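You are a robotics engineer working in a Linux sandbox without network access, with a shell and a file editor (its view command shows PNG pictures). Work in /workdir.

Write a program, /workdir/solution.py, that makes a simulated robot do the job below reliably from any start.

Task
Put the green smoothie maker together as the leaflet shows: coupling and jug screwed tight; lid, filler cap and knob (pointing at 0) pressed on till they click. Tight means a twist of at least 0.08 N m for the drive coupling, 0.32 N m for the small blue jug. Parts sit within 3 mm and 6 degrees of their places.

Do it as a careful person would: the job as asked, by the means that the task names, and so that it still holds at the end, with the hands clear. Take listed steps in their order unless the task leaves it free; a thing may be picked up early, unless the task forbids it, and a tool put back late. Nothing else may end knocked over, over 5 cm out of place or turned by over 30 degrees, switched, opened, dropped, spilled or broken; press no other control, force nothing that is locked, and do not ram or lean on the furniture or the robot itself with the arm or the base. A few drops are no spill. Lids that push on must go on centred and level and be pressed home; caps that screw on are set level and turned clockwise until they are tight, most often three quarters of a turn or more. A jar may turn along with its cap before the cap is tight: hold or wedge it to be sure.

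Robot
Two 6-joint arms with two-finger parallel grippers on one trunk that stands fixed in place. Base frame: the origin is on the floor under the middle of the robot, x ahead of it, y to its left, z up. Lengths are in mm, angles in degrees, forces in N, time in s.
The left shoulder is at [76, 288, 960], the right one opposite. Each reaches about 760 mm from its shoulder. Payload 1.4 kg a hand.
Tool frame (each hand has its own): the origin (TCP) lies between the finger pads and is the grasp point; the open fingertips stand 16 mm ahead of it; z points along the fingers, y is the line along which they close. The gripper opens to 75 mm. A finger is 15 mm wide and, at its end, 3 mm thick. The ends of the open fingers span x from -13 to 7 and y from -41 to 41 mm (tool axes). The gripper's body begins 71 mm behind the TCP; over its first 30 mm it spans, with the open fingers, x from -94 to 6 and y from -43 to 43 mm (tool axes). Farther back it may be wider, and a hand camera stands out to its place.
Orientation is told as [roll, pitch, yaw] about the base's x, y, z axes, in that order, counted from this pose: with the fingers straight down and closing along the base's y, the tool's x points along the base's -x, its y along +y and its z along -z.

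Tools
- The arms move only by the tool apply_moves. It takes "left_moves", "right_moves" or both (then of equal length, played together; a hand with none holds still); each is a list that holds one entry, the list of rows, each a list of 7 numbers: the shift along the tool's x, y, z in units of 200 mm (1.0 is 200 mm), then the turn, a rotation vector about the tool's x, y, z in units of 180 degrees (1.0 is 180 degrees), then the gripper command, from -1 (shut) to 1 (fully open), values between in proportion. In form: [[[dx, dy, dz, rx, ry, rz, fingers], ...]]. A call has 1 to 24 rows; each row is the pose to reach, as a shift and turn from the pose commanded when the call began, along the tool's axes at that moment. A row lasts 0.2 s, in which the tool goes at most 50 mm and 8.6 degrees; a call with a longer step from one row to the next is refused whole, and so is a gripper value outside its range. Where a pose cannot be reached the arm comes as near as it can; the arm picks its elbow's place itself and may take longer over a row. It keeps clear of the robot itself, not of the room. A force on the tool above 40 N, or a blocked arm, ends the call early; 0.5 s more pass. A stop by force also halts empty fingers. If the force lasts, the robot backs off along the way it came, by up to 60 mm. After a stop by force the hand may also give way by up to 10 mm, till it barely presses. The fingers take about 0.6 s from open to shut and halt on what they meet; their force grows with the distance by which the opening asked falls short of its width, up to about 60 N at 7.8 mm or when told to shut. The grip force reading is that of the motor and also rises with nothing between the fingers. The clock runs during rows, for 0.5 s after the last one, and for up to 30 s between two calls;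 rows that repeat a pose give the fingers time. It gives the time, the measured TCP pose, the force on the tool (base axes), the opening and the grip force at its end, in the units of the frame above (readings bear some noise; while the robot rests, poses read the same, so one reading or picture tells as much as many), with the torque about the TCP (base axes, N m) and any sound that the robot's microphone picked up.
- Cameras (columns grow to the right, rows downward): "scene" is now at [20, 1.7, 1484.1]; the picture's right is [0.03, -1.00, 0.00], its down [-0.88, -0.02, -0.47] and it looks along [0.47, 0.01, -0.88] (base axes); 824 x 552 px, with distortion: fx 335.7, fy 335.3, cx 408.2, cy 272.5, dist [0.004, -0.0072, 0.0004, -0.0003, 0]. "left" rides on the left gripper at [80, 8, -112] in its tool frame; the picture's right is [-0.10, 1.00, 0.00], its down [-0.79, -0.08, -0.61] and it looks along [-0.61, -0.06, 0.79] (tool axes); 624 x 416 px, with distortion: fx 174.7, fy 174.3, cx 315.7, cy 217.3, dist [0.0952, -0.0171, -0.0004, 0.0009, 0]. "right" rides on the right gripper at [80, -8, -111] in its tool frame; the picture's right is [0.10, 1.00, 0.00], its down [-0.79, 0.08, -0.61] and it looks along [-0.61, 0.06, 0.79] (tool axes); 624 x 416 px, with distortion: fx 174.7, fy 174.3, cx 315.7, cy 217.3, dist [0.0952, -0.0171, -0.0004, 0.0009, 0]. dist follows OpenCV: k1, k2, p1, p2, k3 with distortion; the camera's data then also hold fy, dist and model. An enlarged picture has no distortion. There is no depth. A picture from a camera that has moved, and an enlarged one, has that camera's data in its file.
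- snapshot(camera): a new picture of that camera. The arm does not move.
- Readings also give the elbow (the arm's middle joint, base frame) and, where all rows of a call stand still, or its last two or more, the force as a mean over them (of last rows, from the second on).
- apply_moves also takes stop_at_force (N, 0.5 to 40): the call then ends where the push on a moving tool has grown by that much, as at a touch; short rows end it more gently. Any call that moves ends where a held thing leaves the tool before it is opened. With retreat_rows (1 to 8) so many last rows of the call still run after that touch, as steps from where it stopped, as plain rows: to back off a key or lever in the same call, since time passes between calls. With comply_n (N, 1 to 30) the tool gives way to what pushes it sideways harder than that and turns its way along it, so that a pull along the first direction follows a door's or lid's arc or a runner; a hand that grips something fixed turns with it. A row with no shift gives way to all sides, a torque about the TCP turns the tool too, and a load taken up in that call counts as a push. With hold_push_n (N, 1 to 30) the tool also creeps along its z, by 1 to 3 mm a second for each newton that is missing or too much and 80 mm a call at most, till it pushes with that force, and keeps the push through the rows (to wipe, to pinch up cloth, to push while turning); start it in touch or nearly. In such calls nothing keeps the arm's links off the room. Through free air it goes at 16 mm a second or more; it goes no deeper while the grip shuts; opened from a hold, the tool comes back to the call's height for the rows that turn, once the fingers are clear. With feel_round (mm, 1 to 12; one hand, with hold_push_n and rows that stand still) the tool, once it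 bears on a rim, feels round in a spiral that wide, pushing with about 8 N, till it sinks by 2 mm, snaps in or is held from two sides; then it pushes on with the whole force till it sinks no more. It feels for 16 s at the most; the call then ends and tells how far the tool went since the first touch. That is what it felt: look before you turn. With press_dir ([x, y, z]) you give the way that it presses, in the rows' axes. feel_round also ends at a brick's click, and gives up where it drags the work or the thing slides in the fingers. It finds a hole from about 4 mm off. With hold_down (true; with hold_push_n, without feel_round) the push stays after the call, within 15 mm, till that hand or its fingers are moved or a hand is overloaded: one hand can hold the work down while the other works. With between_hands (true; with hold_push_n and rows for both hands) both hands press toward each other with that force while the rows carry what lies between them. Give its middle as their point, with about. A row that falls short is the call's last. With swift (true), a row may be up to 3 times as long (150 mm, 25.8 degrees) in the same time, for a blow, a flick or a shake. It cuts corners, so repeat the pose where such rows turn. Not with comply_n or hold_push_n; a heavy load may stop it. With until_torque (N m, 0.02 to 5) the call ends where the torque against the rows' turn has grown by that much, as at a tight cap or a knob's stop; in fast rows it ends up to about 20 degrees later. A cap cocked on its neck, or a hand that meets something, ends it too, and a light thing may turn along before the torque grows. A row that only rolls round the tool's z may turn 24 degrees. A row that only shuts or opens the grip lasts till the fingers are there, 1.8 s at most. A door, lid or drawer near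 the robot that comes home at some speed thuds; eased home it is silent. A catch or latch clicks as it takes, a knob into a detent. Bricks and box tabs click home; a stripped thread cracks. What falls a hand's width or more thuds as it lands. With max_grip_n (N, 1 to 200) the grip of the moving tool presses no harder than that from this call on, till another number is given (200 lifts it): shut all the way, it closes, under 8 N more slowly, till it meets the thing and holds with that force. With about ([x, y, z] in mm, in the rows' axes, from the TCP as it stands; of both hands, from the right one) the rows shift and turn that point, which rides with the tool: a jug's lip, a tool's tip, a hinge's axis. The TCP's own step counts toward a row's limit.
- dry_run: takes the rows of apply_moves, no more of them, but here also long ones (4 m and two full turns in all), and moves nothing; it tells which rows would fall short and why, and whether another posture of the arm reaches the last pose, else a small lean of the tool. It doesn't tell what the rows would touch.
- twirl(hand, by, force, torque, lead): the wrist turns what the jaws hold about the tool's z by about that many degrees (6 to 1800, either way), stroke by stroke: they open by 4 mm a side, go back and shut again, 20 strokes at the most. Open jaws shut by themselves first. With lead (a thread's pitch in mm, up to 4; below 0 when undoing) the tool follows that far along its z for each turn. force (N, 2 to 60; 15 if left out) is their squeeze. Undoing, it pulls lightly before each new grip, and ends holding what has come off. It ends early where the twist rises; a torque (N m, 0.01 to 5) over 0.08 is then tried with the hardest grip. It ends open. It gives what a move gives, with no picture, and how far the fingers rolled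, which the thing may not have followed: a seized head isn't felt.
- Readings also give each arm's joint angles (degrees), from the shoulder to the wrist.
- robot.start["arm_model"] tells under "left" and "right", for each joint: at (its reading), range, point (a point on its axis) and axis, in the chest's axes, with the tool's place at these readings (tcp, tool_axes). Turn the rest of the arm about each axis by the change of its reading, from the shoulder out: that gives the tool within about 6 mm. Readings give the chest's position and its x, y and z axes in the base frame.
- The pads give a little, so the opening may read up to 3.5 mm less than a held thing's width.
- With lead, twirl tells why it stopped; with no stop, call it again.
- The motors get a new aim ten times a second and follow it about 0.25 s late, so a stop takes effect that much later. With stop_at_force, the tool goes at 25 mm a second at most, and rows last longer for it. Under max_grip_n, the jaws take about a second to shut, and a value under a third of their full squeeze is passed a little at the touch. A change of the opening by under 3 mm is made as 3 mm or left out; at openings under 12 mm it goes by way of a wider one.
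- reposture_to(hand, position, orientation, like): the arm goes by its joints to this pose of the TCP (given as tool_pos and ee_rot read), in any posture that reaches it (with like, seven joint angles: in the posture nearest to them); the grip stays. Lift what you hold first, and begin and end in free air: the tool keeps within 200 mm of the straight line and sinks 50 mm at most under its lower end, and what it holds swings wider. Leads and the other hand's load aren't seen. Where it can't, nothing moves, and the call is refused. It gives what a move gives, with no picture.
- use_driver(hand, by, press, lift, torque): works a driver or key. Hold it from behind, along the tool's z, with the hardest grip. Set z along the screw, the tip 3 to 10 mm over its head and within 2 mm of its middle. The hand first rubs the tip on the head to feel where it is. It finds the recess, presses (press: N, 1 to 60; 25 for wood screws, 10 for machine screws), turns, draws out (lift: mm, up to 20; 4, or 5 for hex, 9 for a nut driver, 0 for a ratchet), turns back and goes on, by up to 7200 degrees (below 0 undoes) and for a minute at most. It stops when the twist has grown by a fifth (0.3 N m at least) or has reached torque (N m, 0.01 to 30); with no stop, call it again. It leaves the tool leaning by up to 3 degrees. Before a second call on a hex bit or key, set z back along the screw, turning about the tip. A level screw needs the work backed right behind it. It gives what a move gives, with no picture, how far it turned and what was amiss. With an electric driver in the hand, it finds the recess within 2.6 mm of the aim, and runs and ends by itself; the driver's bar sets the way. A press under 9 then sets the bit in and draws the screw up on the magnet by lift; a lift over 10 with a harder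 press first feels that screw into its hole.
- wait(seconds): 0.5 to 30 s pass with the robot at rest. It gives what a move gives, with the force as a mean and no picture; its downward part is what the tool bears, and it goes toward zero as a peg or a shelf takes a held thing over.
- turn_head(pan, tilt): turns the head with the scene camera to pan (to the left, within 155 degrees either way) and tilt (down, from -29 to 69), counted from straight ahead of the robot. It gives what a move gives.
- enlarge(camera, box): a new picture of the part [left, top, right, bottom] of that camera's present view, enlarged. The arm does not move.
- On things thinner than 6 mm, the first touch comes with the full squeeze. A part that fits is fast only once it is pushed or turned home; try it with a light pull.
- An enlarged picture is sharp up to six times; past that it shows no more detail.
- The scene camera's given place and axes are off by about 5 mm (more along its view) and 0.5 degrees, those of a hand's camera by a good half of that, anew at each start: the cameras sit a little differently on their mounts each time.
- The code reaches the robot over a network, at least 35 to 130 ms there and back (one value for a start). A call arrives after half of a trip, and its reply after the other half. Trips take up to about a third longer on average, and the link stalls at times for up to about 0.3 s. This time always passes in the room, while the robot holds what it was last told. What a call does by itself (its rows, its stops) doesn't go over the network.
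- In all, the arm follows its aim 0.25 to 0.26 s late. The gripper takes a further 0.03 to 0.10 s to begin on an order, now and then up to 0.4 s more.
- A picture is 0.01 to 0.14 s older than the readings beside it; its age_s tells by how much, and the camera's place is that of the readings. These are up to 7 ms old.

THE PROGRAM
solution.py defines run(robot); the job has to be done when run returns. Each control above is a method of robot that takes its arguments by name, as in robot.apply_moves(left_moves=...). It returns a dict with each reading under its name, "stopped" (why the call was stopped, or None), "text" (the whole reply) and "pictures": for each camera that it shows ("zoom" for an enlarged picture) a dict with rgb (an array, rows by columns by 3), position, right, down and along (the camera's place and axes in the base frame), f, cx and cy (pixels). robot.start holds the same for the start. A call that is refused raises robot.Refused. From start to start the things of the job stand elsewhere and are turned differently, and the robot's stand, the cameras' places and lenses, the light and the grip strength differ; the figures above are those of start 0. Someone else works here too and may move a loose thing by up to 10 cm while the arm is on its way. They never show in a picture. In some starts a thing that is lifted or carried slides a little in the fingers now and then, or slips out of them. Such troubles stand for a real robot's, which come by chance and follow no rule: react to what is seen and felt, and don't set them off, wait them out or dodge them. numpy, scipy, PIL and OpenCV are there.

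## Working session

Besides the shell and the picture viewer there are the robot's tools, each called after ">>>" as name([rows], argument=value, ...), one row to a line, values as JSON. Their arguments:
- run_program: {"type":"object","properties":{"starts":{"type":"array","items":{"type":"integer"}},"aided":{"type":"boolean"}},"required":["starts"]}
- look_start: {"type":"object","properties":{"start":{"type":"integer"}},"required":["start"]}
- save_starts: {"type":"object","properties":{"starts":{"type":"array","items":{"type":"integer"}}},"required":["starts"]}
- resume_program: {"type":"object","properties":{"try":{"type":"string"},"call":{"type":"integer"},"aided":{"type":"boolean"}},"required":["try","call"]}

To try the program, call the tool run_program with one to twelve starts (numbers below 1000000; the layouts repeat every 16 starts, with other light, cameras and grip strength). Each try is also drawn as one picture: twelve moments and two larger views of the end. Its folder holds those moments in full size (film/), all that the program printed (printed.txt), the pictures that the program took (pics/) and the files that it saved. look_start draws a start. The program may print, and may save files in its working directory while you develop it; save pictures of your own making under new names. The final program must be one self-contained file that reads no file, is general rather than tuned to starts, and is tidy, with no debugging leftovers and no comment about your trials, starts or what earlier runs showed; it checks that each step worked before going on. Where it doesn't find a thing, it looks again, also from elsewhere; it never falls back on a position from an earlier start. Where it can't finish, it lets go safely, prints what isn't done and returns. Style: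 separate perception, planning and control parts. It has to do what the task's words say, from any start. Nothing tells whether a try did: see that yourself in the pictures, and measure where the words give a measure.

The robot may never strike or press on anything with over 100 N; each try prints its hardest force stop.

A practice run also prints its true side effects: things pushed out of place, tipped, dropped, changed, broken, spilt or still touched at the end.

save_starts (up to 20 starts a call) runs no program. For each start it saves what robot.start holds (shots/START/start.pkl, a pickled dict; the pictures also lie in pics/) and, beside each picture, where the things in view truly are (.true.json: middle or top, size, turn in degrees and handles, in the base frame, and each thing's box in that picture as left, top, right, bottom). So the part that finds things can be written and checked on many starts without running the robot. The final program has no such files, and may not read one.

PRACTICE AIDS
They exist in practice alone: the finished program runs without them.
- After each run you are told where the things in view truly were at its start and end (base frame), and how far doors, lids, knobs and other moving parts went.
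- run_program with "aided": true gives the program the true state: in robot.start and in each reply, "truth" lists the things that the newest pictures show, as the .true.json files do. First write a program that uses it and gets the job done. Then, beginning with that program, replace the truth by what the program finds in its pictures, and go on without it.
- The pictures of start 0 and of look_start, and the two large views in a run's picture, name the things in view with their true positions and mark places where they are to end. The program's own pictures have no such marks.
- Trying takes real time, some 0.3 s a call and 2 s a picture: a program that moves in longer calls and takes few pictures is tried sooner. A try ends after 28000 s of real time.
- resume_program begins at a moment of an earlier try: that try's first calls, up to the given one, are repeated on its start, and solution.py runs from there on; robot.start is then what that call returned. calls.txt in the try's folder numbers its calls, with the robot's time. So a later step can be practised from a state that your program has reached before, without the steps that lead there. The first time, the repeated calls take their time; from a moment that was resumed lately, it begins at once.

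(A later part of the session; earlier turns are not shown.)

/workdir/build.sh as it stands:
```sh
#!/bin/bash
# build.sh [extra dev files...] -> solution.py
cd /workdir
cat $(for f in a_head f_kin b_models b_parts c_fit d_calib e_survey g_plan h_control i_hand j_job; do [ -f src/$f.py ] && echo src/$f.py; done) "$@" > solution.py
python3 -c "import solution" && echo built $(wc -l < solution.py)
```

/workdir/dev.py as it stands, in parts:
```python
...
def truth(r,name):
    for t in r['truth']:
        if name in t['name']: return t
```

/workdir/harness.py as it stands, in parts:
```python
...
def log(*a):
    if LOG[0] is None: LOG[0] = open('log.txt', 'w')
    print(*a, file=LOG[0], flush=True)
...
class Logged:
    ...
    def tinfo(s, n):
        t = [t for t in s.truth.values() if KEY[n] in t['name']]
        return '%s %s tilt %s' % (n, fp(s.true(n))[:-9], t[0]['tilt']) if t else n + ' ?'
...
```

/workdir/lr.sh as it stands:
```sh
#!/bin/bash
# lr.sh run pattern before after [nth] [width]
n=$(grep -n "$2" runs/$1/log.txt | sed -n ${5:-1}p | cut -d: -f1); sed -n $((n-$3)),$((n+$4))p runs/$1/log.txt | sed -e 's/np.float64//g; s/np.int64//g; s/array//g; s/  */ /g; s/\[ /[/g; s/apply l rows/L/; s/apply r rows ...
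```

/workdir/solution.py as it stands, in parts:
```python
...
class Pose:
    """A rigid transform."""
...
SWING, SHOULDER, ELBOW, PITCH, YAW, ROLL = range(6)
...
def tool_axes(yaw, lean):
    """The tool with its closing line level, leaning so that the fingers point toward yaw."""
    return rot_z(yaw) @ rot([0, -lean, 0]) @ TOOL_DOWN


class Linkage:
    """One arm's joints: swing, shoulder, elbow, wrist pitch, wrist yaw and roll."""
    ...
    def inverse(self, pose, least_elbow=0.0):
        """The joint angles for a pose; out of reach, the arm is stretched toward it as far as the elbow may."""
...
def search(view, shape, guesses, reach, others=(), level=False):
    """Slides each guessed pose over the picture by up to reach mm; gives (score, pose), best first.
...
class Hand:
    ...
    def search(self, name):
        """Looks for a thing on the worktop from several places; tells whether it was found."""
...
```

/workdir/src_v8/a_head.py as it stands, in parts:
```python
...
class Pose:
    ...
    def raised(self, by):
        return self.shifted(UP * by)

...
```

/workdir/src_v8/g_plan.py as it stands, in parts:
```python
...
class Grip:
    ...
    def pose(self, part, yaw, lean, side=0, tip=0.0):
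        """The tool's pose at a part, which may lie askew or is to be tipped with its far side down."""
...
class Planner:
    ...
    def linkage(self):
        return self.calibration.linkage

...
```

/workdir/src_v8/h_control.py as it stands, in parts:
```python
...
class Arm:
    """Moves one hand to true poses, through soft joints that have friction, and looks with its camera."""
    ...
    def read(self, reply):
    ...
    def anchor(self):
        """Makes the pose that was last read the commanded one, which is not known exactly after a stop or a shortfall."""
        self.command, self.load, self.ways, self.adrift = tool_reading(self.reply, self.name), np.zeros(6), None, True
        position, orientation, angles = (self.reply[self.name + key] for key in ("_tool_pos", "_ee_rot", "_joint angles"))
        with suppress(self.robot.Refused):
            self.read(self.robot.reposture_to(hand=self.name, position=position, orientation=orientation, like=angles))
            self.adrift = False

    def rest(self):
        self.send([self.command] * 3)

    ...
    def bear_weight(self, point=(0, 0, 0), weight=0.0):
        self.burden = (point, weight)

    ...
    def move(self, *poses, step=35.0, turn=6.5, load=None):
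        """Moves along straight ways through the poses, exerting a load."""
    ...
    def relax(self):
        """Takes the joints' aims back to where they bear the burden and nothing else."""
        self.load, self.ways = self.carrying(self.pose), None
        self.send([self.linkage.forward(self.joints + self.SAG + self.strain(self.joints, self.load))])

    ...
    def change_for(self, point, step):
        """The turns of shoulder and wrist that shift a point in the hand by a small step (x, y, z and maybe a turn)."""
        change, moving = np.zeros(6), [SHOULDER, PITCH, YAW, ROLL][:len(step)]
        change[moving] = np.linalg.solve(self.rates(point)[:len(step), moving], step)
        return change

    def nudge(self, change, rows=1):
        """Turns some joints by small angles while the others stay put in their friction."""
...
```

```bash
cd /workdir; ./lr.sh 036_start176 "TROUBLE knob" 16 0 1 170; echo; ./lr.sh 036_start176 "TROUBLE knob" 7 0 2 170; echo;  ./lr.sh 036_start176 "TROUBLE knob" 14 0 3 170; grep -n "^plan\|^lanes knob\|^reach knob" runs/036_start176/log.txt | head -40 | cut -c1-120
```

```text
plan stop knob [248. 210. 744.] 2.229379478872985 ((-5), (-40), 0) -70
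plan stop knob [272. 174. 744.] 2.2269464224019804 ((-5), (-40), 0) -80
plan stop knob [272. 198. 744.] 2.204160042982642 ((-5), (-40), 0) -80
 #72 t86.4 L 17 p[192. 156.5 797.8] F[1.2 -0.4 0.7] w44.0/0 
look knob [177.7 160.5 749. ] yaw 64.3 tilt 0.6 q 0.93 127 moved [-2.8 -0.5 5. ] true knob [183. 162. 744.] yaw 65.0 tilt 0
 #74 t87.5 L 1 p[177.8 156.2 781.6] F[1.1 -0.8 0.4] w44.0/0 
 #76 t88.3 L 1 p[176.1 157.2 781.5] F[0.6 0. -0.4] w44.0/0 
look knob [177.9 160.5 748.9] yaw 64.5 tilt 0.6 q 0.94 127 moved [0.2 -0. -0.1] true knob [183. 162. 744.] yaw 65.0 tilt 0
 #78 t89.7 L 3 p[179.9 155.2 769.1] F[-0.8 1.2 5.9] w44.0/0 
 #79 t90.5 L 1 p[179.7 155.1 769.4] F[-0.9 1.2 8.3] w44.0/0 
 #80 t91.3 L 1 p[179.1 154.4 769.8] F[0.5 2.6 13.2] w43.7/0 
 #81 t92.1 L 1 p[180.1 154.8 769.5] F[0.5 2.1 18.6] w43.7/0 
 #82 t92.8 L 1 p[179.5 152.9 770. ] F[3. 4.7 24.9] w43.7/0 
 #83 t93.6 L 1 p[178.7 153.7 769.4] F[2.7 2.9 29. ] w43.7/0 
 #84 t94.4 L 1 p[178.7 153.8 775.6] F[-0.1 0.8 2.1] w44.0/0 
reach knob [-0.7 -1.8 17. ]
TROUBLE knob the fingers do not get down to the knob

plan stop knob [272. 198. 744.] 1.9139247049829344 ((0), (-20), 0) -40
 #132 t128.8 L 18 p[183.9 154.9 812.5] F[0.2 0.9 1. ] w44.0/0 
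look knob [178.2 160.4 747.4] yaw 66.7 tilt 0.7 q 0.67 127 moved [0.3 -0. -1.5] true knob [183. 162. 744.] yaw 65.0 tilt 0
 #134 t130.0 L 1 p[177.5 152.9 786.2] F[-0.5 0.4 0.3] w44.0/0 
look knob [177.5 160.3 749. ] yaw 65.8 tilt 0.6 q 0.44 129 moved [-0.7 -0.1 1.6] true knob [183. 162. 744.] yaw 65.0 tilt 0
 #136 t131.6 L 3 p[177.4 152.8 786.2] F[0.3 0.7 0.6] w44.0/0 
look knob [178.6 160.2 748.2] yaw 63.7 tilt 3.2 q 0.42 127 moved [0.4 -0.3 0.8] true knob [183. 162. 744.] yaw 65.0 tilt 0
TROUBLE knob the knob is not where it was

plan stop knob [272. 174. 744.] 2.1951321904577927 ((-5), (-40), 0) -80
plan stop knob [272. 198. 744.] 2.173091636393699 ((-5), (-40), 0) -80
 #188 t172.6 L 17 p[191.8 154.2 796.5] F[0.1 0. 1.2] w44.0/0 
look knob [177.6 160.3 749.2] yaw 63.9 tilt 0.5 q 0.93 127 moved [-2.8 -0.4 5.2] true knob [183. 162. 744.] yaw 65.0 tilt 0
 #190 t173.6 L 1 p[178.5 154.7 779.1] F[0.6 -0.4 0.6] w44.0/0 
look knob [177.5 160.3 748.8] yaw 64.4 tilt 0.8 q 0.94 127 moved [-0.1 0. -0.3] true knob [183. 162. 744.] yaw 65.0 tilt 0
 #192 t175.0 L 3 p[177.2 156.3 769.7] F[-0.6 2.1 7.7] w44.0/0 
 #193 t175.8 L 1 p[176.9 156.1 769.8] F[-0.1 2.1 8.8] w43.7/0 
 #194 t176.6 L 1 p[176.6 155.3 769.6] F[0.1 3.7 12.4] w43.7/0 
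 #195 t177.4 L 1 p[177.4 155.1 768.4] F[2.3 3. 20.1] w43.7/0 
 #196 t178.2 L 1 p[177.4 154.7 767.8] F[0.8 4.5 22.1] w43.7/0 
 #197 t179.0 L 1 p[177.5 154.7 767.3] F[0.8 4.8 25. ] w43.7/0 
 #198 t179.8 L 1 p[176.3 154.5 773.2] F[-0.9 2.2 3.5] w44.0/0 
reach knob [-2.1 -0. 14.5]
TROUBLE knob the fingers do not get down to the knob
54:lanes knob [(np.float64(-135.0), np.float64(34.5))]
55:plan knob -inf (np.int64(-180), np.int64(-45), 0) 119.69579322116289
74:plan stop knob [248. 162. 744.] 2.2421192982955245 (np.int64(-5), np.int64(-40), 0) -55
75:plan stop knob [248. 186. 744.] 2.235768422442175 (np.int64(-5), np.int64(-40), 0) -65
76:plan stop knob [248. 210. 744.] 2.229379478872985 (np.int64(-5), np.int64(-40), 0) -70
77:plan stop knob [272. 174. 744.] 2.2269464224019804 (np.int64(-5), np.int64(-40), 0) -80
78:plan stop knob [272. 198. 744.] 2.204160042982642 (np.int64(-5), np.int64(-40), 0) -80
91:reach knob [-0.7 -1.8 17. ]
117:plan knob -inf (np.int64(-180), np.int64(-45), 0) 120.47143156128578
135:plan stop knob [248. 162. 744.] 1.9267831242382107 (np.int64(0), np.int64(-20), 0) -60
136:plan stop knob [248. 186. 744.] 1.917637763049084 (np.int64(0), np.int64(-20), 0) -65
137:plan stop knob [248. 210. 744.] 1.9069549404772057 (np.int64(0), np.int64(-20), 0) -70
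138:plan stop knob [272. 174. 744.] 1.9184820689077562 (np.int64(0), np.int64(-20), 0) -65
139:plan stop knob [272. 198. 744.] 1.9139247049829344 (np.int64(0), np.int64(-20), 0) -40
171:lanes knob [(np.float64(-135.0), np.float64(34.5))]
172:plan knob -inf (np.int64(-180), np.int64(-45), 0) 119.97317926209985
191:plan stop knob [248. 162. 744.] 2.2184361838502054 (np.int64(-5), np.int64(-40), 0) -55
192:plan stop knob [248. 186. 744.] 2.2119303429947226 (np.int64(-5), np.int64(-40), 0) -65
193:plan stop knob [248. 210. 744.] 2.201620955032331 (np.int64(-5), np.int64(-40), 0) -70
194:plan stop knob [272. 174. 744.] 2.1951321904577927 (np.int64(-5), np.int64(-40), 0) -80
195:plan stop knob [272. 198. 744.] 2.173091636393699 (np.int64(-5), np.int64(-40), 0) -80
207:reach knob [-2.1 -0.  14.5]
229:plan knob -inf (np.int64(-180), np.int64(-45), 0) 120.40187380284158
247:plan stop knob [248. 162. 744.] 1.8621918541608984 (np.int64(0), np.int64(-30), 0) -60
248:plan stop knob [248. 186. 744.] 1.8636193240140104 (np.int64(0), np.int64(-30), 0) -65
249:plan stop knob [248. 210. 744.] 1.8529364744300525 (np.int64(0), np.int64(-30), 0) -70
250:plan stop knob [272. 174. 744.] 1.8426764699901506 (np.int64(0), np.int64(-30), 0) -85
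251:plan stop knob [272. 198. 744.] 1.8258108237215056 (np.int64(0), np.int64(-30), 0) -40
260:reach knob [ 0.6 -0.5 -0.5]
271:plan knob 1.531294827993682 (np.int64(-100), np.int64(25), 0) 0.5602925242079095
284:reach knob [-0.1  0.7 -1.1]
338:plan coupling 1.5061002300014268 (np.int64(-55), np.int64(15), 0) 155.66321640169838
710:plan foot 1.5943072625887293 (np.int64(-40), np.int64(15), 1) 178.46760185785666
758:plan ring 1.3753424826651206 (np.int64(30), np.int64(10), 1) 166.30959931126597
809:plan jug -inf (np.int64(-180), np.int64(-45), -1) 20.06806030639825
815:plan stop jug [308. 102. 744.] 2.132078140100216 (np.int64(25), np.int64(45), 1) 35
819:plan stop jug [308. 102. 744.] 1.4861972369201475 (np.int64(20), np.int64(50), 1) 40
843:plan jug 1.6091196107014332 (np.int64(-40), np.int64(25), -1) -119.81506804957026
1060:plan lid 1.3278578712858469 (np.int64(10), np.int64(35), 0) -65.01061399018748
1104:plan cap 1.327812541249825 (np.int64(0), np.int64(35), 0) 5.931003627087364
```

```bash
cd /workdir; ./lr.sh 036_start184 "TROUBLE coupling" 16 0 1 170; echo; ./lr.sh 036_start184 "TROUBLE coupling" 14 0 2 170; echo;  ./lr.sh 036_start184 "TROUBLE coupling" 14 0 3 170
```

```text
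turn 120 hand -119.8 T 0.08 0 [0.3 -0.6 -2.3] . -8. 833.] yaw -100.0 tilt 0 base -176
 #270 t317.3 L 1 p[496.9 -11.7 858.3] F[-0.6 -0.5 0.2] w28.5/58 
 #271 t318.3 L 1 p[496.8 -11.9 858.3] F[-0.9 0.3 0.3] w45.5/0 
 #272 t319.5 L 3 p[497.9 -12.3 884.8] F[-2. 1.2 -0.6] w45.5/0 
stroke plan coupling ((176.20211702417484), ((25), (25), 0))
 #273 t325.4 L 24 p[472.7 -6.3 898.1] F[-1.1 0.2 -0.7] w45.5/0 
 #274 t328.6 L 13 p[489.9 -17.3 876.5] F[2.7 -0.9 1.4] w45.5/0 
look base [500.5 -12.2 741.1] yaw -176.6 tilt 0.2 q 0.97 384 moved [0.5 -0.9 0.5] true base [498.4 -8.5 740. ] yaw -176.0 tilt 0
 #276 t330.1 L 3 p[493.6 -18.9 866.5] F[-0.3 0.4 0.2] w45.5/0 
 #277 t330.9 L 1 p[494.1 -17.9 862.6] F[-0.7 1.9 0.4] w45.5/0 
 #278 t331.7 L 1 p[490.9 -16.7 855. ] F[-4. 3.7 -0.2] w45.5/0 
 #279 t332.5 L 1 p[494.3 -18.5 856.6] F[2.8 -2.1 0.1] w45.5/0 
 #280 t333.3 L 1 p[492.1 -16.6 855.8] F[-1.2 1.5 -0.8] w45.5/0 
 #281 t334.1 L 1 p[496.2 -18. 861.8] F[3.1 -3.3 0.1] w45.5/0 
 #282 t334.9 L 1 p[497.4 -19.2 868.8] F[-0.3 0. 0.4] w45.5/0 
reach coupling [4. -2.6 10.9]
TROUBLE coupling the fingers do not get down to the coupling

 #326 t385.1 L 3 p[497.1 -10.3 881.6] F[-4.4 1.5 -1.1] w46.0/0 
stroke plan coupling ((176.26716631209592), ((25), (25), 0))
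 #327 t390.7 L 24 p[472. -4.6 891. ] F[3.3 -2.2 0.1] w46.0/0 
 #328 t394.1 L 14 p[489.8 -18.3 880.5] F[3.1 -1.9 0.7] w46.0/0 
look base [500.4 -12.3 740.9] yaw -176.5 tilt 0.2 q 0.96 394 moved [0.6 -0.7 0.9] true base [498.4 -8.5 740. ] yaw -176.0 tilt 0
 #330 t395.7 L 3 p[492.3 -17. 861.5] F[0.4 -1.4 0.3] w46.0/0 
 #331 t396.7 L 1 p[493.5 -18.7 859. ] F[1.8 -1.9 0.8] w46.0/0 
 #332 t397.5 L 1 p[489.7 -14.4 854.4] F[-2.5 3.3 -0.1] w46.0/0 
 #333 t398.3 L 1 p[496.2 -17.3 857.9] F[2.6 -3.9 -0.4] w46.0/0 
 #334 t399.1 L 1 p[493.1 -16.3 859.4] F[-1.8 2.4 -1.2] w46.0/0 
 #335 t399.9 L 1 p[495.2 -17.7 859.8] F[-0.4 0.6 0.1] w46.0/0 
 #336 t400.7 L 1 p[495.3 -18. 862.3] F[-2.8 2.6 -1.5] w46.0/0 
reach coupling [2.2 -0.7 4.7]
 #337 t401.7 apply {'max_grip_n': 200} l rows 1 p[496.9 -20.4 866.9] F[0.2 0.9 -0.2] w0.0/44 
TROUBLE coupling the fingers have missed the coupling

look base [500.2 -11.2 739.7] yaw -176.4 tilt 0.1 q 0.95 391 moved [13.3 0.3 -0.3] true base [498.4 -8.5 740. ] yaw -176.0 tilt 0
stroke plan coupling ((176.34885381435342), ((25), (25), 0))
 #357 t426.2 L 3 p[493.8 -14.9 882.9] F[-2.5 2.2 -0.5] w46.0/0 
look base [499.9 -11.7 739.7] yaw -176.7 tilt 0.2 q 0.96 410 moved [-0.3 -0.5 0. ] true base [498.4 -8.5 740. ] yaw -176.0 tilt 0
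 #359 t427.6 L 1 p[494. -15.6 872.6] F[2.9 -0.6 0.8] w46.0/0 
look base [499.6 -12.3 739.8] yaw -176.7 tilt 0.1 q 0.96 381 moved [-0.3 -0.6 0.1] true base [498.4 -8.5 740. ] yaw -176.0 tilt 0
 #361 t428.9 L 2 p[491.1 -17.5 857.7] F[3.4 -3.5 0.1] w46.0/0 
 #362 t429.7 L 1 p[493.6 -17.9 855.5] F[1. -1.1 0.9] w46.0/0 
 #363 t430.5 L 1 p[491.3 -15.9 857.5] F[3.1 -3.6 -0.7] w46.0/0 
 #364 t431.3 L 1 p[494.2 -17. 855.4] F[2.4 -3. 1.5] w46.0/0 
 #365 t432.1 L 1 p[492.5 -16.3 854.3] F[1.1 -1.5 0.3] w46.0/0 
 #366 t432.9 L 1 p[494. -18.6 858.9] F[2.8 -1.8 0.5] w46.0/0 
 #367 t433.7 L 1 p[494.2 -18.4 862.6] F[1. 0.1 0.1] w46.0/0 
reach coupling [1.4 -1.4 6. ]
TROUBLE coupling the fingers do not get down to the coupling
```

```bash
cd /workdir; cat > t66.py <<'E'
import glob,re,numpy as np
for d in sorted(glob.glob('runs/03[56]_start*')):
    L=open(d+'/log.txt').read().split('\n'); out=[]
    for i,l in enumerate(L):
        if l.startswith('reach '):
            n=0
            while re.match(r' +#\d+ t[\d.]+ [LR] 1 ',L[i-1-n]): n+=1
            v=np.array(re.findall(r'\[(.*?)\]',l)[0].split(),float)
            out.append((n-1,np.linalg.norm(v),v[2]))
    o=np.array(out); print(d[5:],len(o),'iters %.1f  five %d  err %.1f max %.1f  z %.1f'%(o[:,0].mean(),(o[:,0]>=5).sum(),o[:,1].mean(),o[:,1].max(),o[:,2].mean()))
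E
python3 t66.py; head -c 1500 runs/036_start184/calls.txt; grep -n "^reach coupling" -B8 runs/036_start184/log.txt | cut -c1-100 | head -50
```

```text
035_start160 23 iters -1.0  five 0  err 1.9 max 9.4  z -0.1
035_start162 13 iters -1.0  five 0  err 1.5 max 3.5  z 0.5
035_start163 19 iters -1.0  five 0  err 1.1 max 3.2  z 0.2
035_start164 21 iters -1.0  five 0  err 1.8 max 4.9  z 1.0
035_start165 23 iters -1.0  five 0  err 1.3 max 4.2  z 0.4
035_start167 19 iters -1.0  five 0  err 1.4 max 4.5  z 0.6
035_start168 19 iters -1.0  five 0  err 1.3 max 3.9  z -0.3
035_start169 1 iters -1.0  five 0  err 1.2 max 1.2  z 1.2
035_start171 22 iters -1.0  five 0  err 2.2 max 6.4  z 0.8
035_start173 30 iters -1.0  five 0  err 5.1 max 16.1  z -1.3
035_start174 19 iters -1.0  five 0  err 1.3 max 3.4  z 0.1
035_start175 20 iters -1.0  five 0  err 1.3 max 3.5  z 0.1
036_start176 23 iters -1.0  five 0  err 2.7 max 17.1  z 1.6
036_start178 20 iters -1.0  five 0  err 2.1 max 5.1  z 1.2
036_start179 14 iters -1.0  five 0  err 1.8 max 3.8  z 0.1
036_start183 21 iters -1.0  five 0  err 1.2 max 3.7  z 0.3
036_start184 25 iters -1.0  five 0  err 2.1 max 11.9  z 1.2
036_start185 21 iters -1.0  five 0  err 1.1 max 2.5  z -0.1
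036_start187 18 iters -1.0  five 0  err 1.7 max 3.7  z -0.2
036_start189 22 iters -1.0  five 0  err 1.6 max 4.8  z -0.1
036_start191 21 iters -1.0  five 0  err 1.4 max 2.5  z 0.1
1 1.4 s apply_moves
2 5.4 s apply_moves
3 6.6 s turn_head
4 6.7 s snapshot
5 6.8 s enlarge
6 7.1 s enlarge
7 7.8 s enlarge
8 8.2 s enlarge
9 8.5 s enlarge
10 8.8 s enlarge
11 9.0 s enlarge
12 9.2 s enlarge
13 9.5 s enlarge
14 10.0 s enlarge
15 10.2 s enlarge
16 10.5 s enlarge
17 10.6 s enlarge
18 16.7 s apply_moves
19 16.8 s enlarge
20 16.9 s enlarge
21 19.7 s apply_moves
22 19.8 s enlarge
23 23.1 s apply_moves
24 23.1 s enlarge
25 28.3 s apply_moves
26 28.4 s enlarge
27 32.5 s apply_moves
28 32.6 s enlarge
29 36.7 s apply_moves
30 36.8 s enlarge
31 37.8 s apply_moves
32 37.9 s enlarge
33 39.0 s apply_moves
34 39.8 s apply_moves
35 40.5 s apply_moves
36 41.3 s apply_moves
37 42.1 s apply_moves
38 42.9 s apply_moves
39 43.9 s apply_moves
40 44.0 s enlarge
41 46.7 s apply_moves
42 47.7 s apply_moves
43 48.7 s apply_moves
44 49.9 s apply_moves
45 52.5 s apply_moves
46 52.6 s enlarge
47 58.6 s apply_moves
48 58.7 s enlarge
49 64.3 s apply_moves
50 68.8 s apply_moves
51 68.8 s enlarge
52 69.0 s enlarge
53 72.7 s apply_moves
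54 72.7 s enlarge
55 76.2 s apply_moves
56 76.2 s enlarge
57 81.7 s apply_moves
58 81.8 s enlarge
59 85.8 s apply_moves
60 86.0 s enlarge
61 91.2 s apply_moves
62 93.2 s turn_head
63 93.3 s snapshot
64 93.5 s enlarge
65 93.8 s enlarge
66 95.0 s enlarge
67 95.7 s enlarge
68 96.2 s enlarge
69 96.5 s enlarge
70 96.7 s enlarge
71 96.9 s enlarge
72 97.5 s enlarge
73 97.7 s enlarge
74 98.2 s enlarge
75 98.4 s enlarge
76 103.6 s apply_moves
77 103.7 s enlarge
78 104.6168-  #145 t181.7 apply  l rows 23 p[464.  230.7 807.3] F[-0.4  0.5  0.1] T[-0.01, 0.02, 0.02] w44.5
169-look coupling [481.4 228.8 744. ] yaw 0.0 tilt 0.4 q 0.88 149 moved [9.1 1.7 0. ] true coupling 
170-  #147 t182.7 apply  l rows 1 p[478.7 230.8 781.3] F[-2.4 -0.3  0.3] T[0.03, 0.08, 0.02] w44.5/0
171-look coupling [481.4 228.8 744. ] yaw 0.0 tilt 0.5 q 0.91 146 moved [-0. -0.  0.] true coupling 
172-  #149 t183.9 apply  l rows 2 p[477.7 228.1 767.6] F[-0.4  0.6  0.5] T[-0.02, 0.03, -0.01] w44.5
173-  #150 t184.7 apply  l rows 1 p[480.  228.2 767.1] F[-0.8 -0.3  0.1] T[0.01, 0.01, 0.03] w44.5/0
174-  #151 t185.5 apply  l rows 1 p[480.5 228.9 764.2] F[-0.6 -0.7  0.8] T[0.0, 0.02, 0.02] w44.5/0 
175-  #152 t186.3 apply  l rows 1 p[480.5 228.8 764.7] F[-0.3 -0.8  0.4] T[0.01, -0.03, 0.02] w44.5/
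176:reach coupling [-0.3  0.3 -0.4]
--
227-stroke plan coupling (np.float64(175.1866566361383), (np.int64(25), np.int64(25), 0))
228-  #189 t218.6 apply  l rows 13 p[491.4 -19.5 884.3] F[ 0.3  0.5 -0.4] T[-0.02, -0.01, 0.0] w46.2
229-look base [500.4 -12.2 740. ] yaw -176.5 tilt 0.1 q 0.96 411 moved [ 1.3  1.3 -0.5] true base [4
230-  #191 t219.9 apply  l rows 1 p[491.7 -15.7 868.7] F[-2.3  2.7 -0.6] T[-0.05, -0.01, -0.07] w46.
231-look base [499.7 -12.  740.2] yaw -176.7 tilt 0.2 q 0.95 369 moved [-0.7  0.3  0.3] true base [4
232-  #193 t221.2 apply  l rows 2 p[492.6 -15.1 858.6] F[ 4.2 -3.5  0. ] T[0.02, 0.01, 0.01] w46.2/0
233-  #194 t222.0 apply  l rows 1 p[491.8 -16.7 857.1] F[-1.   0.2  0.1] T[0.0, 0.03, 0.03] w46.2/0 
234-  #195 t223.0 apply  l rows 1 p[491.5 -16.2 857.3] F[-0.8  0.9 -0.6] T[0.03, -0.01, 0.0] w46.2/0
235:reach coupling [-1.3  0.7  0.4]
--
274-  #217 t252.2 apply  l rows 24 p[472.   -7.  899.7] F[ 1.2 -0.5  0.8] T[0.0, 0.01, -0.05] w46.0/
275-  #218 t255.5 apply  l rows 13 p[488.6 -17.5 876.8] F[ 2.6 -1.8  0.7] T[0.02, 0.01, -0.03] w46.0
276-look base [500.5 -12.2 740.9] yaw -176.6 tilt 0.2 q 0.96 384 moved [ 1.6 -0.1  0.7] true base [4
277-  #220 t257.0 apply  l rows 3 p[492.9 -16.6 859.2] F[ 3.6 -2.6 -0.3] T[0.04, 0.02, 0.01] w46.0/0
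278-  #221 t257.8 apply  l rows 1 p[494.8 -17.7 857.3] F[-0.9  0.8 -0.7] T[-0.03, 0.02, 0.02] w46.0/
279-  #222 t258.6 apply  l rows 1 p[492.  -17.1 858.7] F[-0.9  1.1 -0.4] T[-0.01, -0.02, 0.0] w46.0/
280-  #223 t259.4 apply  l rows 1 p[492.4 -17.5 856.6] F[-3.2  3.9 -0.6] T[-0.01, 0.04, -0.04] w46.0
281-  #224 t260.2 apply  l rows 1 p[493.1 -16.9 857.4] F[0.  0.1 0.1] T[-0.01, -0.07, 0.02] w46.0/0 
282:reach coupling [-0.2  0.3 -0.2]
--
319-  #245 t283.7 apply  l rows 3 p[495.5 -12.2 878.8] F[-0.9  0.5 -0.4] T[-0.01, -0.01, 0.0] w46.0/
320-stroke plan coupling (np.float64(176.70351994749961), (np.int64(25), np.int64(25), 0))
321-  #246 t289.5 apply  l rows 24 p[475.3  -8.  900.7] F[-3.6  3.8 -0.2] T[-0.01, 0.02, -0.03] w46.
322-  #247 t292.5 apply  l rows 12 p[489.8 -17.8 876.3] F[ 3.  -2.3  1.2] T[0.0, 0.05, -0.02] w46.0/
323-look base [500.4 -12.  741.3] yaw -176.6 tilt 0.2 q 0.96 381 moved [ 0.9 -0.4  1.1] true base [4
324-  #249 t294.1 apply  l rows 3 p[492.4 -16.3 858.2] F[ 1.8 -1.7  0.2] T[0.0, 0.04, -0.01] w46.0/0
325-  #250 t294.9 apply  l rows 1 p[493.  -17.  856.8] F[ 0.5 -0.5  0.5] T[0.01, 0.04, 0.01] w46.0/0
326-  #251 t295.7 apply  l rows 1 p[492.6 -16.8 857.3] F[0.  1.1 0.2] T[0.0, 0.03, -0.02] w46.0/0 
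327:reach coupling [-0.5  0.3 -0.6]
--
368-look base [500.5 -12.2 741.1] yaw -176.6 tilt 0.2 q 0.97 384 moved [ 0.5 -0.9  0.5] true base [4
369-  #276 t330.1 apply  l rows 3 p[493.6 -18.9 866.5] F[-0.3  0.4  0.2] T[0.01, -0.01, 0.0] w45.5/0
370-  #277 t330.9 apply  l rows 1 p[494.1 -17.9 862.6] F[-0.7  1.9  0.4] T[-0.01, 0.01, -0.01] w45.5
371-  #278 t331.7 apply  l rows 1 p[490.9 -16.7 855. ] F[-4.   3.7 -0.2] T[-0.05, -0.04, -0.01] w45.
372-  #279 t332.5 apply  l rows 1 p[494.3 -18.5 856.6] F[ 2.8 -2.1  0.1] T[-0.01, 0.03, -0.05] w45.5
373-  #280 t333.3 apply  l rows 1 p[492.1 -16.6 855.8] F[-1.2  1.5 -0.8] T[-0.02, -0.04, -0.01] w45.
374-  #281 t334.1 apply  l rows 1 p[496.2 -18.  861.8] F[ 3.1 -3.3  0.1] T[0.04, -0.02, -0.02] w45.5
375-  #282 t334.9 apply  l rows 1 p[497.4 -19.2 868.8] F[-0.3  0.   0.4] T[-0.02, 0.02, -0.02] w45.5
376:reach coupling [ 4.  -2.6 10.9]
--Traceback (most recent call last):
  File "/workdir/t66.py", line 10, in <module>
    o=np.array(out); print(d[5:],len(o),'iters %.1f  five %d  err %.1f max %.1f  z %.1f'%(o[:,0].mean(),(o[:,0]>=5).sum(),o[:,1].mean(),o[:,1].max(),o[:,2].mean()))
                                                                                          ~^^^^^
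IndexError: too many indices for array: array is 1-dimensional, but 2 were indexed
```

```bash
cd /workdir; cat > t66.py <<'E'
import glob,re,numpy as np
from solution import *
rows=[]
for d in sorted(glob.glob('runs/03[156]_start*')):
    if d.endswith('173'): continue
    L=open(d+'/log.txt').read().split('\n'); g=None
    for i,l in enumerate(L):
        if l.startswith('stroke plan'):
            g=[int(x) for x in re.findall(r'int64\((-?\d+)\)',l)]
        elif l.startswith('plan'): g=None
        if l.startswith('reach ') and g:
            n=0
            while re.match(r' +#\d+ t[\d.]+ apply +[lr] rows 1 ',L[i-1-n]): n+=1
            v=np.array(re.findall(r'\[(.*?)\]',l)[0].split(),float)
            m=re.search(r'([lr]) rows \d+ p\[(.*?)\]',L[i-1]); p=np.array(m.group(2).split(),float)
            j=Linkage(1 if m.group(1)=='l' else -1).inverse(Pose(p,tool_axes(g[0],g[1])))
            rows.append((j[ELBOW],j[PITCH],n-1,np.linalg.norm(v),v[2]))
o=np.array(rows)
for a,b in [(0,30),(30,35),(35,40),(40,45),(45,50),(50,60),(60,70),(70,180)]:
    k=o[(o[:,0]>=a)&(o[:,0]<b)]
    if len(k): print(a,b,len(k),'iters %.1f  five %d  err %.1f max %.1f  z %.1f'%(k[:,2].mean(),(k[:,2]>=5).sum(),k[:,3].mean(),k[:,3].max(),k[:,4].mean()))
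print(Linkage(1).inverse(Pose([493,-17,857],tool_axes(25,25))))
E
python3 t66.py
```

```text
0 30 1 iters 5.0  five 1  err 11.9 max 11.9  z 10.9
30 35 5 iters 4.0  five 3  err 3.6 max 6.3  z 2.9
35 40 12 iters 2.7  five 3  err 1.8 max 4.5  z 1.0
40 45 34 iters 3.1  five 11  err 1.6 max 3.0  z 0.1
45 50 52 iters 2.9  five 15  err 1.8 max 5.6  z 0.2
50 60 154 iters 2.8  five 30  err 1.7 max 6.6  z 0.3
60 70 81 iters 2.8  five 15  err 1.4 max 9.4  z -0.1
70 180 21 iters 2.0  five 2  err 1.3 max 2.9  z 0.2
[-39.1  63.7  35.1  69.7  22.4 -61.9]
```

```bash
cd /workdir; cat exp_from.py; cat > exp10.py <<'E'

def run(robot):
    rb = Logged(robot); arm = Arm(rb, 'left'); arm.anchor()
    def rep(tag):
        print(tag, 'cmd', np.round(arm.linkage.inverse(arm.command) - arm.joints, 2).tolist(), 'j', np.round(arm.joints, 2).tolist(), 'rd', arm.reply['left_joint angles'], arm.reading.p, arm.force)
    rep('start')
    target = arm.pose.p + [0, 0, -6]
    arm.move(Pose(target + [0, 0, 3], arm.pose.R), step=7); rep('move')
    for k in range(2):
        for _ in range(5):
            ch = 0.85 * arm.change_for(arm.pose.p, target - arm.pose.p); print('   change', np.round(ch, 2).tolist())
            arm.nudge(ch); rep('nudge')
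        arm.relax(); rep('relax')
        arm.rest(); rep('rest')
E
./build.sh harness.py exp10.py
```

```text
def job_from_truth(robot):
    """Dev: builds the job's state from the truth at a resumed moment."""
    robot.start = dict(robot.wait(seconds=0.5)); robot.start['pictures'] = {h: robot.snapshot(camera=h)['pictures'][h] for h in ('left', 'right')}
    job = Job(robot); sc = job.scene
    for h in job.hands: h.arm.move(h.arm.pose.raised(30)); h.arm.move(Pose([230, 430 * h.arm.side, 1000], tool_axes(0, 0)))
    job.head.glance()
    sc.discover('base', robot.true('base'), [])
    for n in ('knob', 'coupling', 'foot', 'ring', 'jug', 'lid', 'cap'):
        t = robot.true(n)
        if SEATS[n].host in sc.mounted and (t is None and n == 'coupling' or t is not None and t.gap(sc.seat(n))[0] < 15):
            sc.mount(n, 0 if t is None else t.yaw - sc.seat(n).yaw)
    sc.fastened |= {'knob', 'coupling'} & set(sc.mounted)
    log('mounted', sc.mounted)
    return job

def run(robot):
    job = job_from_truth(Logged(robot))
    print(job.attempt(job.fit_ring, 'ring'))
built 2307
```

>>> resume_program(try="036_start184", call=276, aided=true)

```text
start 184: the program crashed; ended at 330 s after 0 calls; force stops 0; side effects: none; picture: runs/037_start184/film.png
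truly, at the start (base frame, mm): green motor base middle [542.0, 43.0, 792.0], turned -83.0 degrees; jug foot middle [578.0, 350.0, 760.0], turned -70.0 degrees; sealing ring middle [578.0, 230.0, 754.0], turned -90.0 degrees; speed knob middle [489.0, 318.0, 753.0], turned 73.0 degrees; drive coupling middle [483.0, 230.0, 750.0], turned -90.0 degrees; small blue jug middle [612.0, -314.0, 819.0], turned 82.0 degrees; small black lid middle [542.0, -168.0, 759.0], turned -98.0 degrees; yellow filler cap middle [494.0, -326.0, 758.0], turned -98.0 degrees; baking tray middle [575.0, -252.0, 746.0], turned -98.0 degrees; baking tray middle [538.0, 290.0, 746.0], turned -90.0 degrees
truly, at the end (base frame, mm): green motor base middle [463.0, -11.0, 792.0], turned -86.0 degrees; jug foot middle [578.0, 350.0, 760.0], turned -70.0 degrees; sealing ring middle [578.0, 230.0, 754.0], turned -90.0 degrees; speed knob middle [405.0, -15.0, 783.0], turned -85.0 degrees; drive coupling middle [498.0, -8.0, 839.0], turned -100.0 degrees; small blue jug middle [612.0, -314.0, 819.0], turned 82.0 degrees; small black lid middle [542.0, -168.0, 759.0], turned -98.0 degrees; yellow filler cap middle [494.0, -326.0, 758.0], turned -98.0 degrees; baking tray middle [575.0, -252.0, 746.0], turned -98.0 degrees; baking tray middle [538.0, 290.0, 746.0], turned -90.0 degrees
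Traceback (most recent call last):
  File "solution.py", line 2296, in run
    rb = Logged(robot); arm = Arm(rb, 'left'); arm.anchor()
                              ~~~^^^^^^^^^^^^
  File "solution.py", line 1471, in __init__
    self.lens = robot.start["pictures"][name]
                ~~~~~~~~~~~~~~~~~~~~~~~^^^^^^
KeyError: 'left'
```

```bash
cd /workdir; sed -i "s/^    rb = Logged(robot); arm/    robot.start = dict(robot.start); robot.start['pictures'] = {'left': robot.snapshot(camera='left')['pictures']['left']}\n    rb = Logged(robot); arm/" exp10.py; ./build.sh harness.py exp10.py
```

```text
built 2308
```

>>> resume_program(try="036_start184", call=276, aided=true)

```text
start 184: the program ran to its end; ended at 345 s after 17 calls; force stops 0; side effects: none; picture: runs/038_start184/film.png
truly, at the start (base frame, mm): green motor base middle [542.0, 43.0, 792.0], turned -83.0 degrees; jug foot middle [578.0, 350.0, 760.0], turned -70.0 degrees; sealing ring middle [578.0, 230.0, 754.0], turned -90.0 degrees; speed knob middle [489.0, 318.0, 753.0], turned 73.0 degrees; drive coupling middle [483.0, 230.0, 750.0], turned -90.0 degrees; small blue jug middle [612.0, -314.0, 819.0], turned 82.0 degrees; small black lid middle [542.0, -168.0, 759.0], turned -98.0 degrees; yellow filler cap middle [494.0, -326.0, 758.0], turned -98.0 degrees; baking tray middle [575.0, -252.0, 746.0], turned -98.0 degrees; baking tray middle [538.0, 290.0, 746.0], turned -90.0 degrees
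truly, at the end (base frame, mm): green motor base middle [463.0, -11.0, 792.0], turned -86.0 degrees; jug foot middle [578.0, 350.0, 760.0], turned -70.0 degrees; sealing ring middle [578.0, 230.0, 754.0], turned -90.0 degrees; speed knob middle [405.0, -15.0, 783.0], turned -85.0 degrees; drive coupling middle [498.0, -8.0, 839.0], turned -100.0 degrees; small blue jug middle [612.0, -314.0, 819.0], turned 82.0 degrees; small black lid middle [542.0, -168.0, 759.0], turned -98.0 degrees; yellow filler cap middle [494.0, -326.0, 758.0], turned -98.0 degrees; baking tray middle [575.0, -252.0, 746.0], turned -98.0 degrees; baking tray middle [538.0, 290.0, 746.0], turned -90.0 degrees
3]
   change [0.0, 0.18, 0.0, -0.26, -0.02, 0.0]
nudge cmd [0.0, 0.66, 0.2, -0.66, -0.21, -0.07] j [-38.76, 58.93, 43.51, 63.37, 20.68, -61.54] rd [38.8, 58.9, 0.0, 43.7, 63.2, 110.7, 61.6] [493.3 -19.  861.1] [-2.3  2.3 -0.7]
   change [0.0, 0.06, 0.0, -0.02, 0.09, 0.0]
nudge cmd [0.0, 0.55, 0.25, -0.49, 0.28, -0.03] j [-38.76, 59.1, 43.47, 63.17, 20.88, -61.58] rd [38.8, 59.0, 0.0, 43.6, 63.1, 110.9, 61.5] [494.3 -18.9 860. ] [-1.7  3.6 -0.9]
   change [0.0, -0.06, 0.0, 0.18, -0.07, 0.0]
nudge cmd [0.0, -0.8, 0.17, -0.19, -0.25, 0.06] j [-38.76, 58.95, 43.54, 63.65, 20.74, -61.67] rd [38.9, 58.9, 0.0, 43.6, 63.5, 110.7, 61.6] [491.8 -18.9 860.6] [-2.1  1.9 -0.6]
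relax cmd [-0.0, -0.04, -0.01, -0.07, -0.03, -0.03] j [-38.76, 58.98, 43.31, 63.93, 20.77, -61.64] rd [38.8, 58.9, 0.0, 43.4, 63.9, 110.7, 61.6] [492.  -18.2 861.3] [-1.5  1.  -0.1]
rest cmd [-0.0, 0.1, -0.26, 0.14, 0.02, -0.07] j [-38.76, 58.85, 43.56, 63.72, 20.72, -61.6] rd [38.8, 58.9, 0.0, 43.4, 63.9, 110.7, 61.6] [492.  -18.3 861.4] [-2.   1.3 -0.1]
   change [0.0, 0.11, 0.0, -0.34, 0.06, 0.0]
nudge cmd [-0.0, 0.57, 0.13, -0.31, 0.25, 0.02] j [-38.76, 59.11, 43.18, 63.6, 20.84, -61.62] rd [38.8, 59.0, 0.0, 43.4, 63.4, 110.9, 61.6] [493.3 -19.3 861.1] [-2.3  2.6 -0.2]
   change [0.0, 0.05, 0.0, 0.02, -0.03, 0.0]
nudge cmd [-0.0, 0.65, 0.03, 0.03, -0.07, 0.04] j [-38.76, 59.09, 43.27, 63.57, 20.52, -61.64] rd [38.9, 59.0, 0.0, 43.4, 63.5, 110.5, 61.6] [492.1 -20.5 860.7] [ 0.5 -0.8 -0.4]
   change [0.0, 0.03, 0.0, -0.02, 0.24, 0.0]
nudge cmd [-0.0, 0.61, 0.08, -0.19, 0.36, 0.03] j [-38.76, 59.15, 43.22, 63.47, 20.93, -61.62] rd [38.7, 59.1, 0.0, 43.3, 63.4, 110.9, 61.6] [494.1 -18.7 860.6] [ 0.9 -1.9 -0.5]
   change [0.0, -0.0, 0.0, 0.1, -0.11, 0.0]
nudge cmd [-0.0, -0.01, -0.05, 0.43, -0.06, -0.02] j [-38.76, 59.05, 43.36, 63.55, 20.64, -61.58] rd [38.8, 59.1, 0.0, 43.3, 63.6, 110.7, 61.6] [493.1 -18.8 860.7] [ 1.6 -1.  -0.2]
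   change [0.0, 0.03, 0.0, -0.06, 0.13, 0.0]
nudge cmd [-0.0, 0.65, -0.38, 0.29, 0.5, -0.08] j [-38.76, 59.14, 43.69, 63.02, 20.81, -61.52] rd [38.7, 59.2, 0.0, 43.6, 63.1, 110.8, 61.5] [494.  -18.7 858.6] [ 1.2 -1.7 -0.4]
relax cmd [0.0, 0.09, -0.2, -0.09, 0.04, 0.06] j [-38.76, 59.04, 43.64, 63.31, 20.77, -61.58] rd [38.8, 59.1, 0.0, 43.5, 63.4, 110.8, 61.6] [492.7 -19.1 859.5] [-3.1  3.3 -0.7]
rest cmd [0.0, 0.11, -0.13, -0.1, 0.08, 0.07] j [-38.76, 59.02, 43.57, 63.31, 20.73, -61.58] rd [38.8, 59.1, 0.0, 43.5, 63.4, 110.8, 61.6] [493.2 -18.9 860. ] [-1.1  2.   0.1]
```

```bash
cd /workdir; cat > t67.py <<'E'
import glob,re,numpy as np
for d in sorted(glob.glob('runs/02[4-9]_start*')+glob.glob('runs/03[0-6]_start*')):
    try: L=open(d+'/log.txt').read().split('\n')
    except: continue
    for i,l in enumerate(L):
        if l.startswith('held ') and 'moved' in l:
            v=np.array(re.findall(r'moved \[(.*?)\]',l)[0].split(),float); q=float(re.findall(r' q (\S+)',l)[0])
            if np.linalg.norm(v)>2.5 and q>0.65 and l.split()[1]!='ring': print(d[5:],i,l.split()[1],v,q,re.findall(r'tilt \S+',l)[0])
E
python3 t67.py; ./lr.sh 028_start119 "left the tool" 8 1 1 170;  ./lr.sh 031_start148 "left the tool" 6 1 1 170; ./lr.sh 028_start124 "TROUBLE jug" 6 1 1 170
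```

```text
024_start120 588 jug [13.3  3.7 -1.1] 0.76 tilt 5.5
028_start114 63 knob [-0.6 -1.   2.9] 0.94 tilt 1.8
028_start114 681 jug [ 5.1  4.1 -1.8] 0.76 tilt 1.8
028_start122 815 lid [ 0.4  0.5 -9.9] 0.87 tilt 1.3
028_start123 959 lid [2.4 1.2 0.3] 0.87 tilt 1.1
030_start129 599 jug [ 2.8  4.4 -1.6] 0.77 tilt 1.8
030_start129 913 lid [ 0.1 -0.  -8.9] 0.89 tilt 0.5
030_start136 84 knob [-1.  -1.   2.4] 0.91 tilt 0.8
031_start145 495 jug [ 2.3  1.6 -1.3] 0.75 tilt 0.8
031_start151 230 knob [-0.  -0.3 -2.6] 0.93 tilt 3.7
031_start155 122 knob [-11.1  -6.5   2.2] 0.67 tilt 4.2
035_start162 696 lid [-0.2  0.5 -6.6] 0.81 tilt 0.8
035_start168 109 knob [0.4 3.6 5. ] 0.9 tilt 5.0
035_start175 781 jug [-2.7 -1.8 -1.7] 0.9 tilt 1.6
035_start175 985 lid [-0.   0.3 -6.3] 0.9 tilt 0.6
036_start183 671 jug [ 3.4  2.  -0.7] 0.74 tilt 1.7
036_start191 650 jug [ 1.1 -2.8 -0.8] 0.86 tilt 0.9
036_start201 615 foot [ 2.4 -1.7 -0.2] 0.87 tilt 5.6
 #304 t357.4 L 1 p[520.6 -12.5 856. ] F[2.2 -2.2 0. ] w46.4/0 
 #305 t358.1 L 1 p[517.4 -9.4 852.3] F[0.5 0.2 0.5] w46.4/0 
 #306 t358.9 L 1 p[522.2 -13.4 861.8] F[-1.8 2.4 0.5] w46.4/0 
 #307 t359.7 L 1 p[519.4 -11.6 857.5] F[-1.7 2.4 -0.4] w46.4/0 
 #308 t360.5 L 1 p[519.3 -11.8 859. ] F[-2.3 1.3 -0.2] w46.4/0 
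reach coupling [0. 0.1 4.3]
 #309 t362.0 apply {'max_grip_n': 200} l rows 1 p[519.3 -11.4 860.4] F[0.1 0.9 -0.3] w26.4/55 
look base [524.6 -8.8 740.2] yaw 171.0 tilt 0.2 q 0.96 336 moved [-0.7 0.4 -1.1] true base [522.1 -7.6 740. ] yaw 171.0 tilt 0
 #311 t363.4 L 3 p[520.1 -12.9 861.2] F[-0.5 -0.6 3.5] w0.0/42 stopped in row 3 (left hand): the held thing left the tool; the commanded pose is now the measured one
TROUBLE coupling stopped in row 3 (left hand): the held thing left the tool
 #328 t384.8 L 3 p[525.6 -142.8 846.6] F[-1.8 0.6 4.5] w25.4/57 
turn 32 hand -30.8 T 0.05 0 [1.1 0.5 -0.4] -151. 833.] yaw -93.0 tilt 0 base 170
 #329 t386.4 L 3 p[525.5 -143. 846.8] F[1.1 -0.5 1.5] w25.4/57 
turn 40 hand -39.1 T 0.07 0 [1. 0.2 -0.5] -151. 833.] yaw -101.0 tilt 0 base 170
 #330 t387.7 L 3 p[525.9 -142.5 846.3] F[-2. 2.4 1.1] w25.4/57 
turn 48 hand -47.1 T 0.05 0 [1.5 0.5 -1.4] -151. 833.] yaw -109.0 tilt 0 base 171
 #331 t388.9 L 3 p[532.3 -138.4 848.4] F[0.3 -0.3 1.1] w0.0/43 stopped in row 3 (left hand): the held thing left the tool; the commanded pose is now the measured one
TROUBLE coupling stopped in row 3 (left hand): the held thing left the tool
reach jug [1.6 0.3 2.4]
 #478 t571.3 apply {'max_grip_n': 200} r rows 1 p[550.5 -316.2 896.1] F[0.2 -0.2 -0.3] w3.8/61 
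look jug [562.8 -263.7 743. ] yaw -85.1 tilt 0.3 q 0.76 516 moved [2. 1.5 0.7] true jug [561.1 -263.6 743. ] yaw -85.0 tilt 1
 #480 t573.0 R 3 p[553.1 -315.9 923.1] F[-0.2 0.3 -3. ] w3.8/61 
held jug [565.4 -262.8 770.2] yaw -85.1 tilt 0.3 q 0.76 515 moved [-0.1 0. -0. ] true jug [562.1 -262.6 769. ] yaw -85.0 tilt 1
 #482 t575.2 R 19 p[565.3 -316.4 976.2] F[0.1 0.6 -0.4] w0.0/46 stopped in row 4 (right hand): the held thing left the tool; the commanded pose is now the measured one
TROUBLE jug stopped in row 4 (right hand): the held thing left the tool
 #483 t576.2 R 1 p[565.3 -316.4 976.1] F[-0.3 -0.5 -0.2] w23.9/0 
```

```bash
cd /workdir; cat > exp10.py <<'E'

def run(robot):
    robot.start = dict(robot.wait(seconds=0.5)); robot.start['pictures'] = {'right': robot.snapshot(camera='right')['pictures']['right']}
    rb = Logged(robot); arm = Arm(rb, 'right'); arm.opening = 0; arm.anchor()
    for k in range(14):
        try: arm.move(arm.pose.raised(10), step=5)
        except Trouble as t: print(t)
        robot.snapshot(camera='right')
        print(k, arm.reading.p, arm.width, rb.tinfo('jug'))
        if arm.width < 1: break
E
./build.sh harness.py exp10.py
```

```text
built 2303
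```

>>> resume_program(try="036_start187", call=539, aided=true)

```text
start 187: the program ran to its end; ended at 672 s after 31 calls; force stops 0; side effects: mini jug is still touched; picture: runs/039_start187/film.png
truly, at the start (base frame, mm): green motor base middle [492.0, -121.0, 792.0], turned -82.0 degrees; jug foot middle [568.0, 185.0, 760.0], turned 5.0 degrees; sealing ring middle [560.0, 82.0, 754.0], turned -88.0 degrees; speed knob middle [431.0, 264.0, 753.0], turned 93.0 degrees; drive coupling middle [465.0, 79.0, 750.0], turned -88.0 degrees; small blue jug middle [552.0, -441.0, 819.0], turned 83.0 degrees; small black lid middle [478.0, -297.0, 759.0], turned -97.0 degrees; yellow filler cap middle [434.0, -456.0, 758.0], turned -97.0 degrees; baking tray middle [514.0, -380.0, 746.0], turned -97.0 degrees; baking tray middle [518.0, 141.0, 746.0], turned -88.0 degrees
truly, at the end (base frame, mm): green motor base middle [477.0, -83.0, 792.0], turned -81.0 degrees; jug foot middle [513.0, -76.0, 848.0], turned -81.0 degrees; sealing ring middle [513.0, -76.0, 854.0], turned -108.0 degrees; speed knob middle [419.0, -91.0, 783.0], turned -82.0 degrees; drive coupling middle [512.0, -77.0, 838.0], turned -99.0 degrees; small blue jug middle [564.0, -423.0, 872.0], turned 86.0 degrees; small black lid middle [478.0, -297.0, 759.0], turned -97.0 degrees; yellow filler cap middle [434.0, -456.0, 758.0], turned -97.0 degrees; baking tray middle [514.0, -380.0, 746.0], turned -97.0 degrees
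0 [ 561.7 -367.   924.3] 3.5 jug [ 546.9 -416.6  767. ] yaw -95.0 tilt 2
1 [ 561.  -362.3  931.8] 7.0 jug [ 556.1 -381.5  719. ] yaw -93.0 tilt 20
2 [ 559.1 -361.8  942.7] 2.7 jug [ 546.9 -406.6  764. ] yaw -95.0 tilt 4
3 [ 557.9 -361.5  951.5] 2.7 jug [ 545.5 -404.6  771. ] yaw -94.0 tilt 5
4 [ 555.5 -360.7  953.8] 2.7 jug [ 540.9 -403.6  773. ] yaw -95.0 tilt 5
5 [ 553.6 -360.6  957.5] 2.7 jug [ 537.9 -401.6  775. ] yaw -95.0 tilt 6
6 [ 551.6 -359.4  961.7] 2.7 jug [ 533.9 -400.6  778. ] yaw -95.0 tilt 7
7 [ 548.9 -357.3  966.3] 2.7 jug [ 528.9 -399.6  782. ] yaw -95.0 tilt 8
8 [ 547.1 -357.7  971.6] 2.7 jug [ 525.9 -398.6  787. ] yaw -95.0 tilt 8
9 [ 544.9 -357.2  976.4] 2.7 jug [ 521.9 -397.6  790. ] yaw -95.0 tilt 9
10 [ 544.4 -356.   981.3] 2.7 jug [ 519.9 -396.6  795. ] yaw -95.0 tilt 10
11 [ 542.7 -356.1  984. ] 2.7 jug [ 514.9 -395.6  796. ] yaw -95.0 tilt 11
12 [ 561.1 -358.   989.9] 2.7 jug [ 535.9 -397.6  796. ] yaw -95.0 tilt 8
13 [ 595.  -361.9 1006.3] 2.7 jug [ 566.5 -401.6  796. ] yaw -94.0 tilt 6
```

```bash
cd /workdir; cat > exp10.py <<'E'

def run(robot):
    robot.start = dict(robot.wait(seconds=0.5)); robot.start['pictures'] = {'right': robot.snapshot(camera='right')['pictures']['right']}
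    rb = Logged(robot); arm = Arm(rb, 'right'); arm.opening = 0; arm.anchor(); arm.bear_weight((0, 0, 0), 2.0)
    start = arm.pose
    try: arm.move(start.raised(120), step=STEP)
    except Trouble as t: print(t)
    rb.snapshot(camera='right')
    print(arm.reading.p, arm.width, rb.tinfo('jug'), [t['centre'] for t in rb.truth.values() if 'blue' in t['name']])
STEP = 12
E
./build.sh harness.py exp10.py
```

```text
built 2303
```

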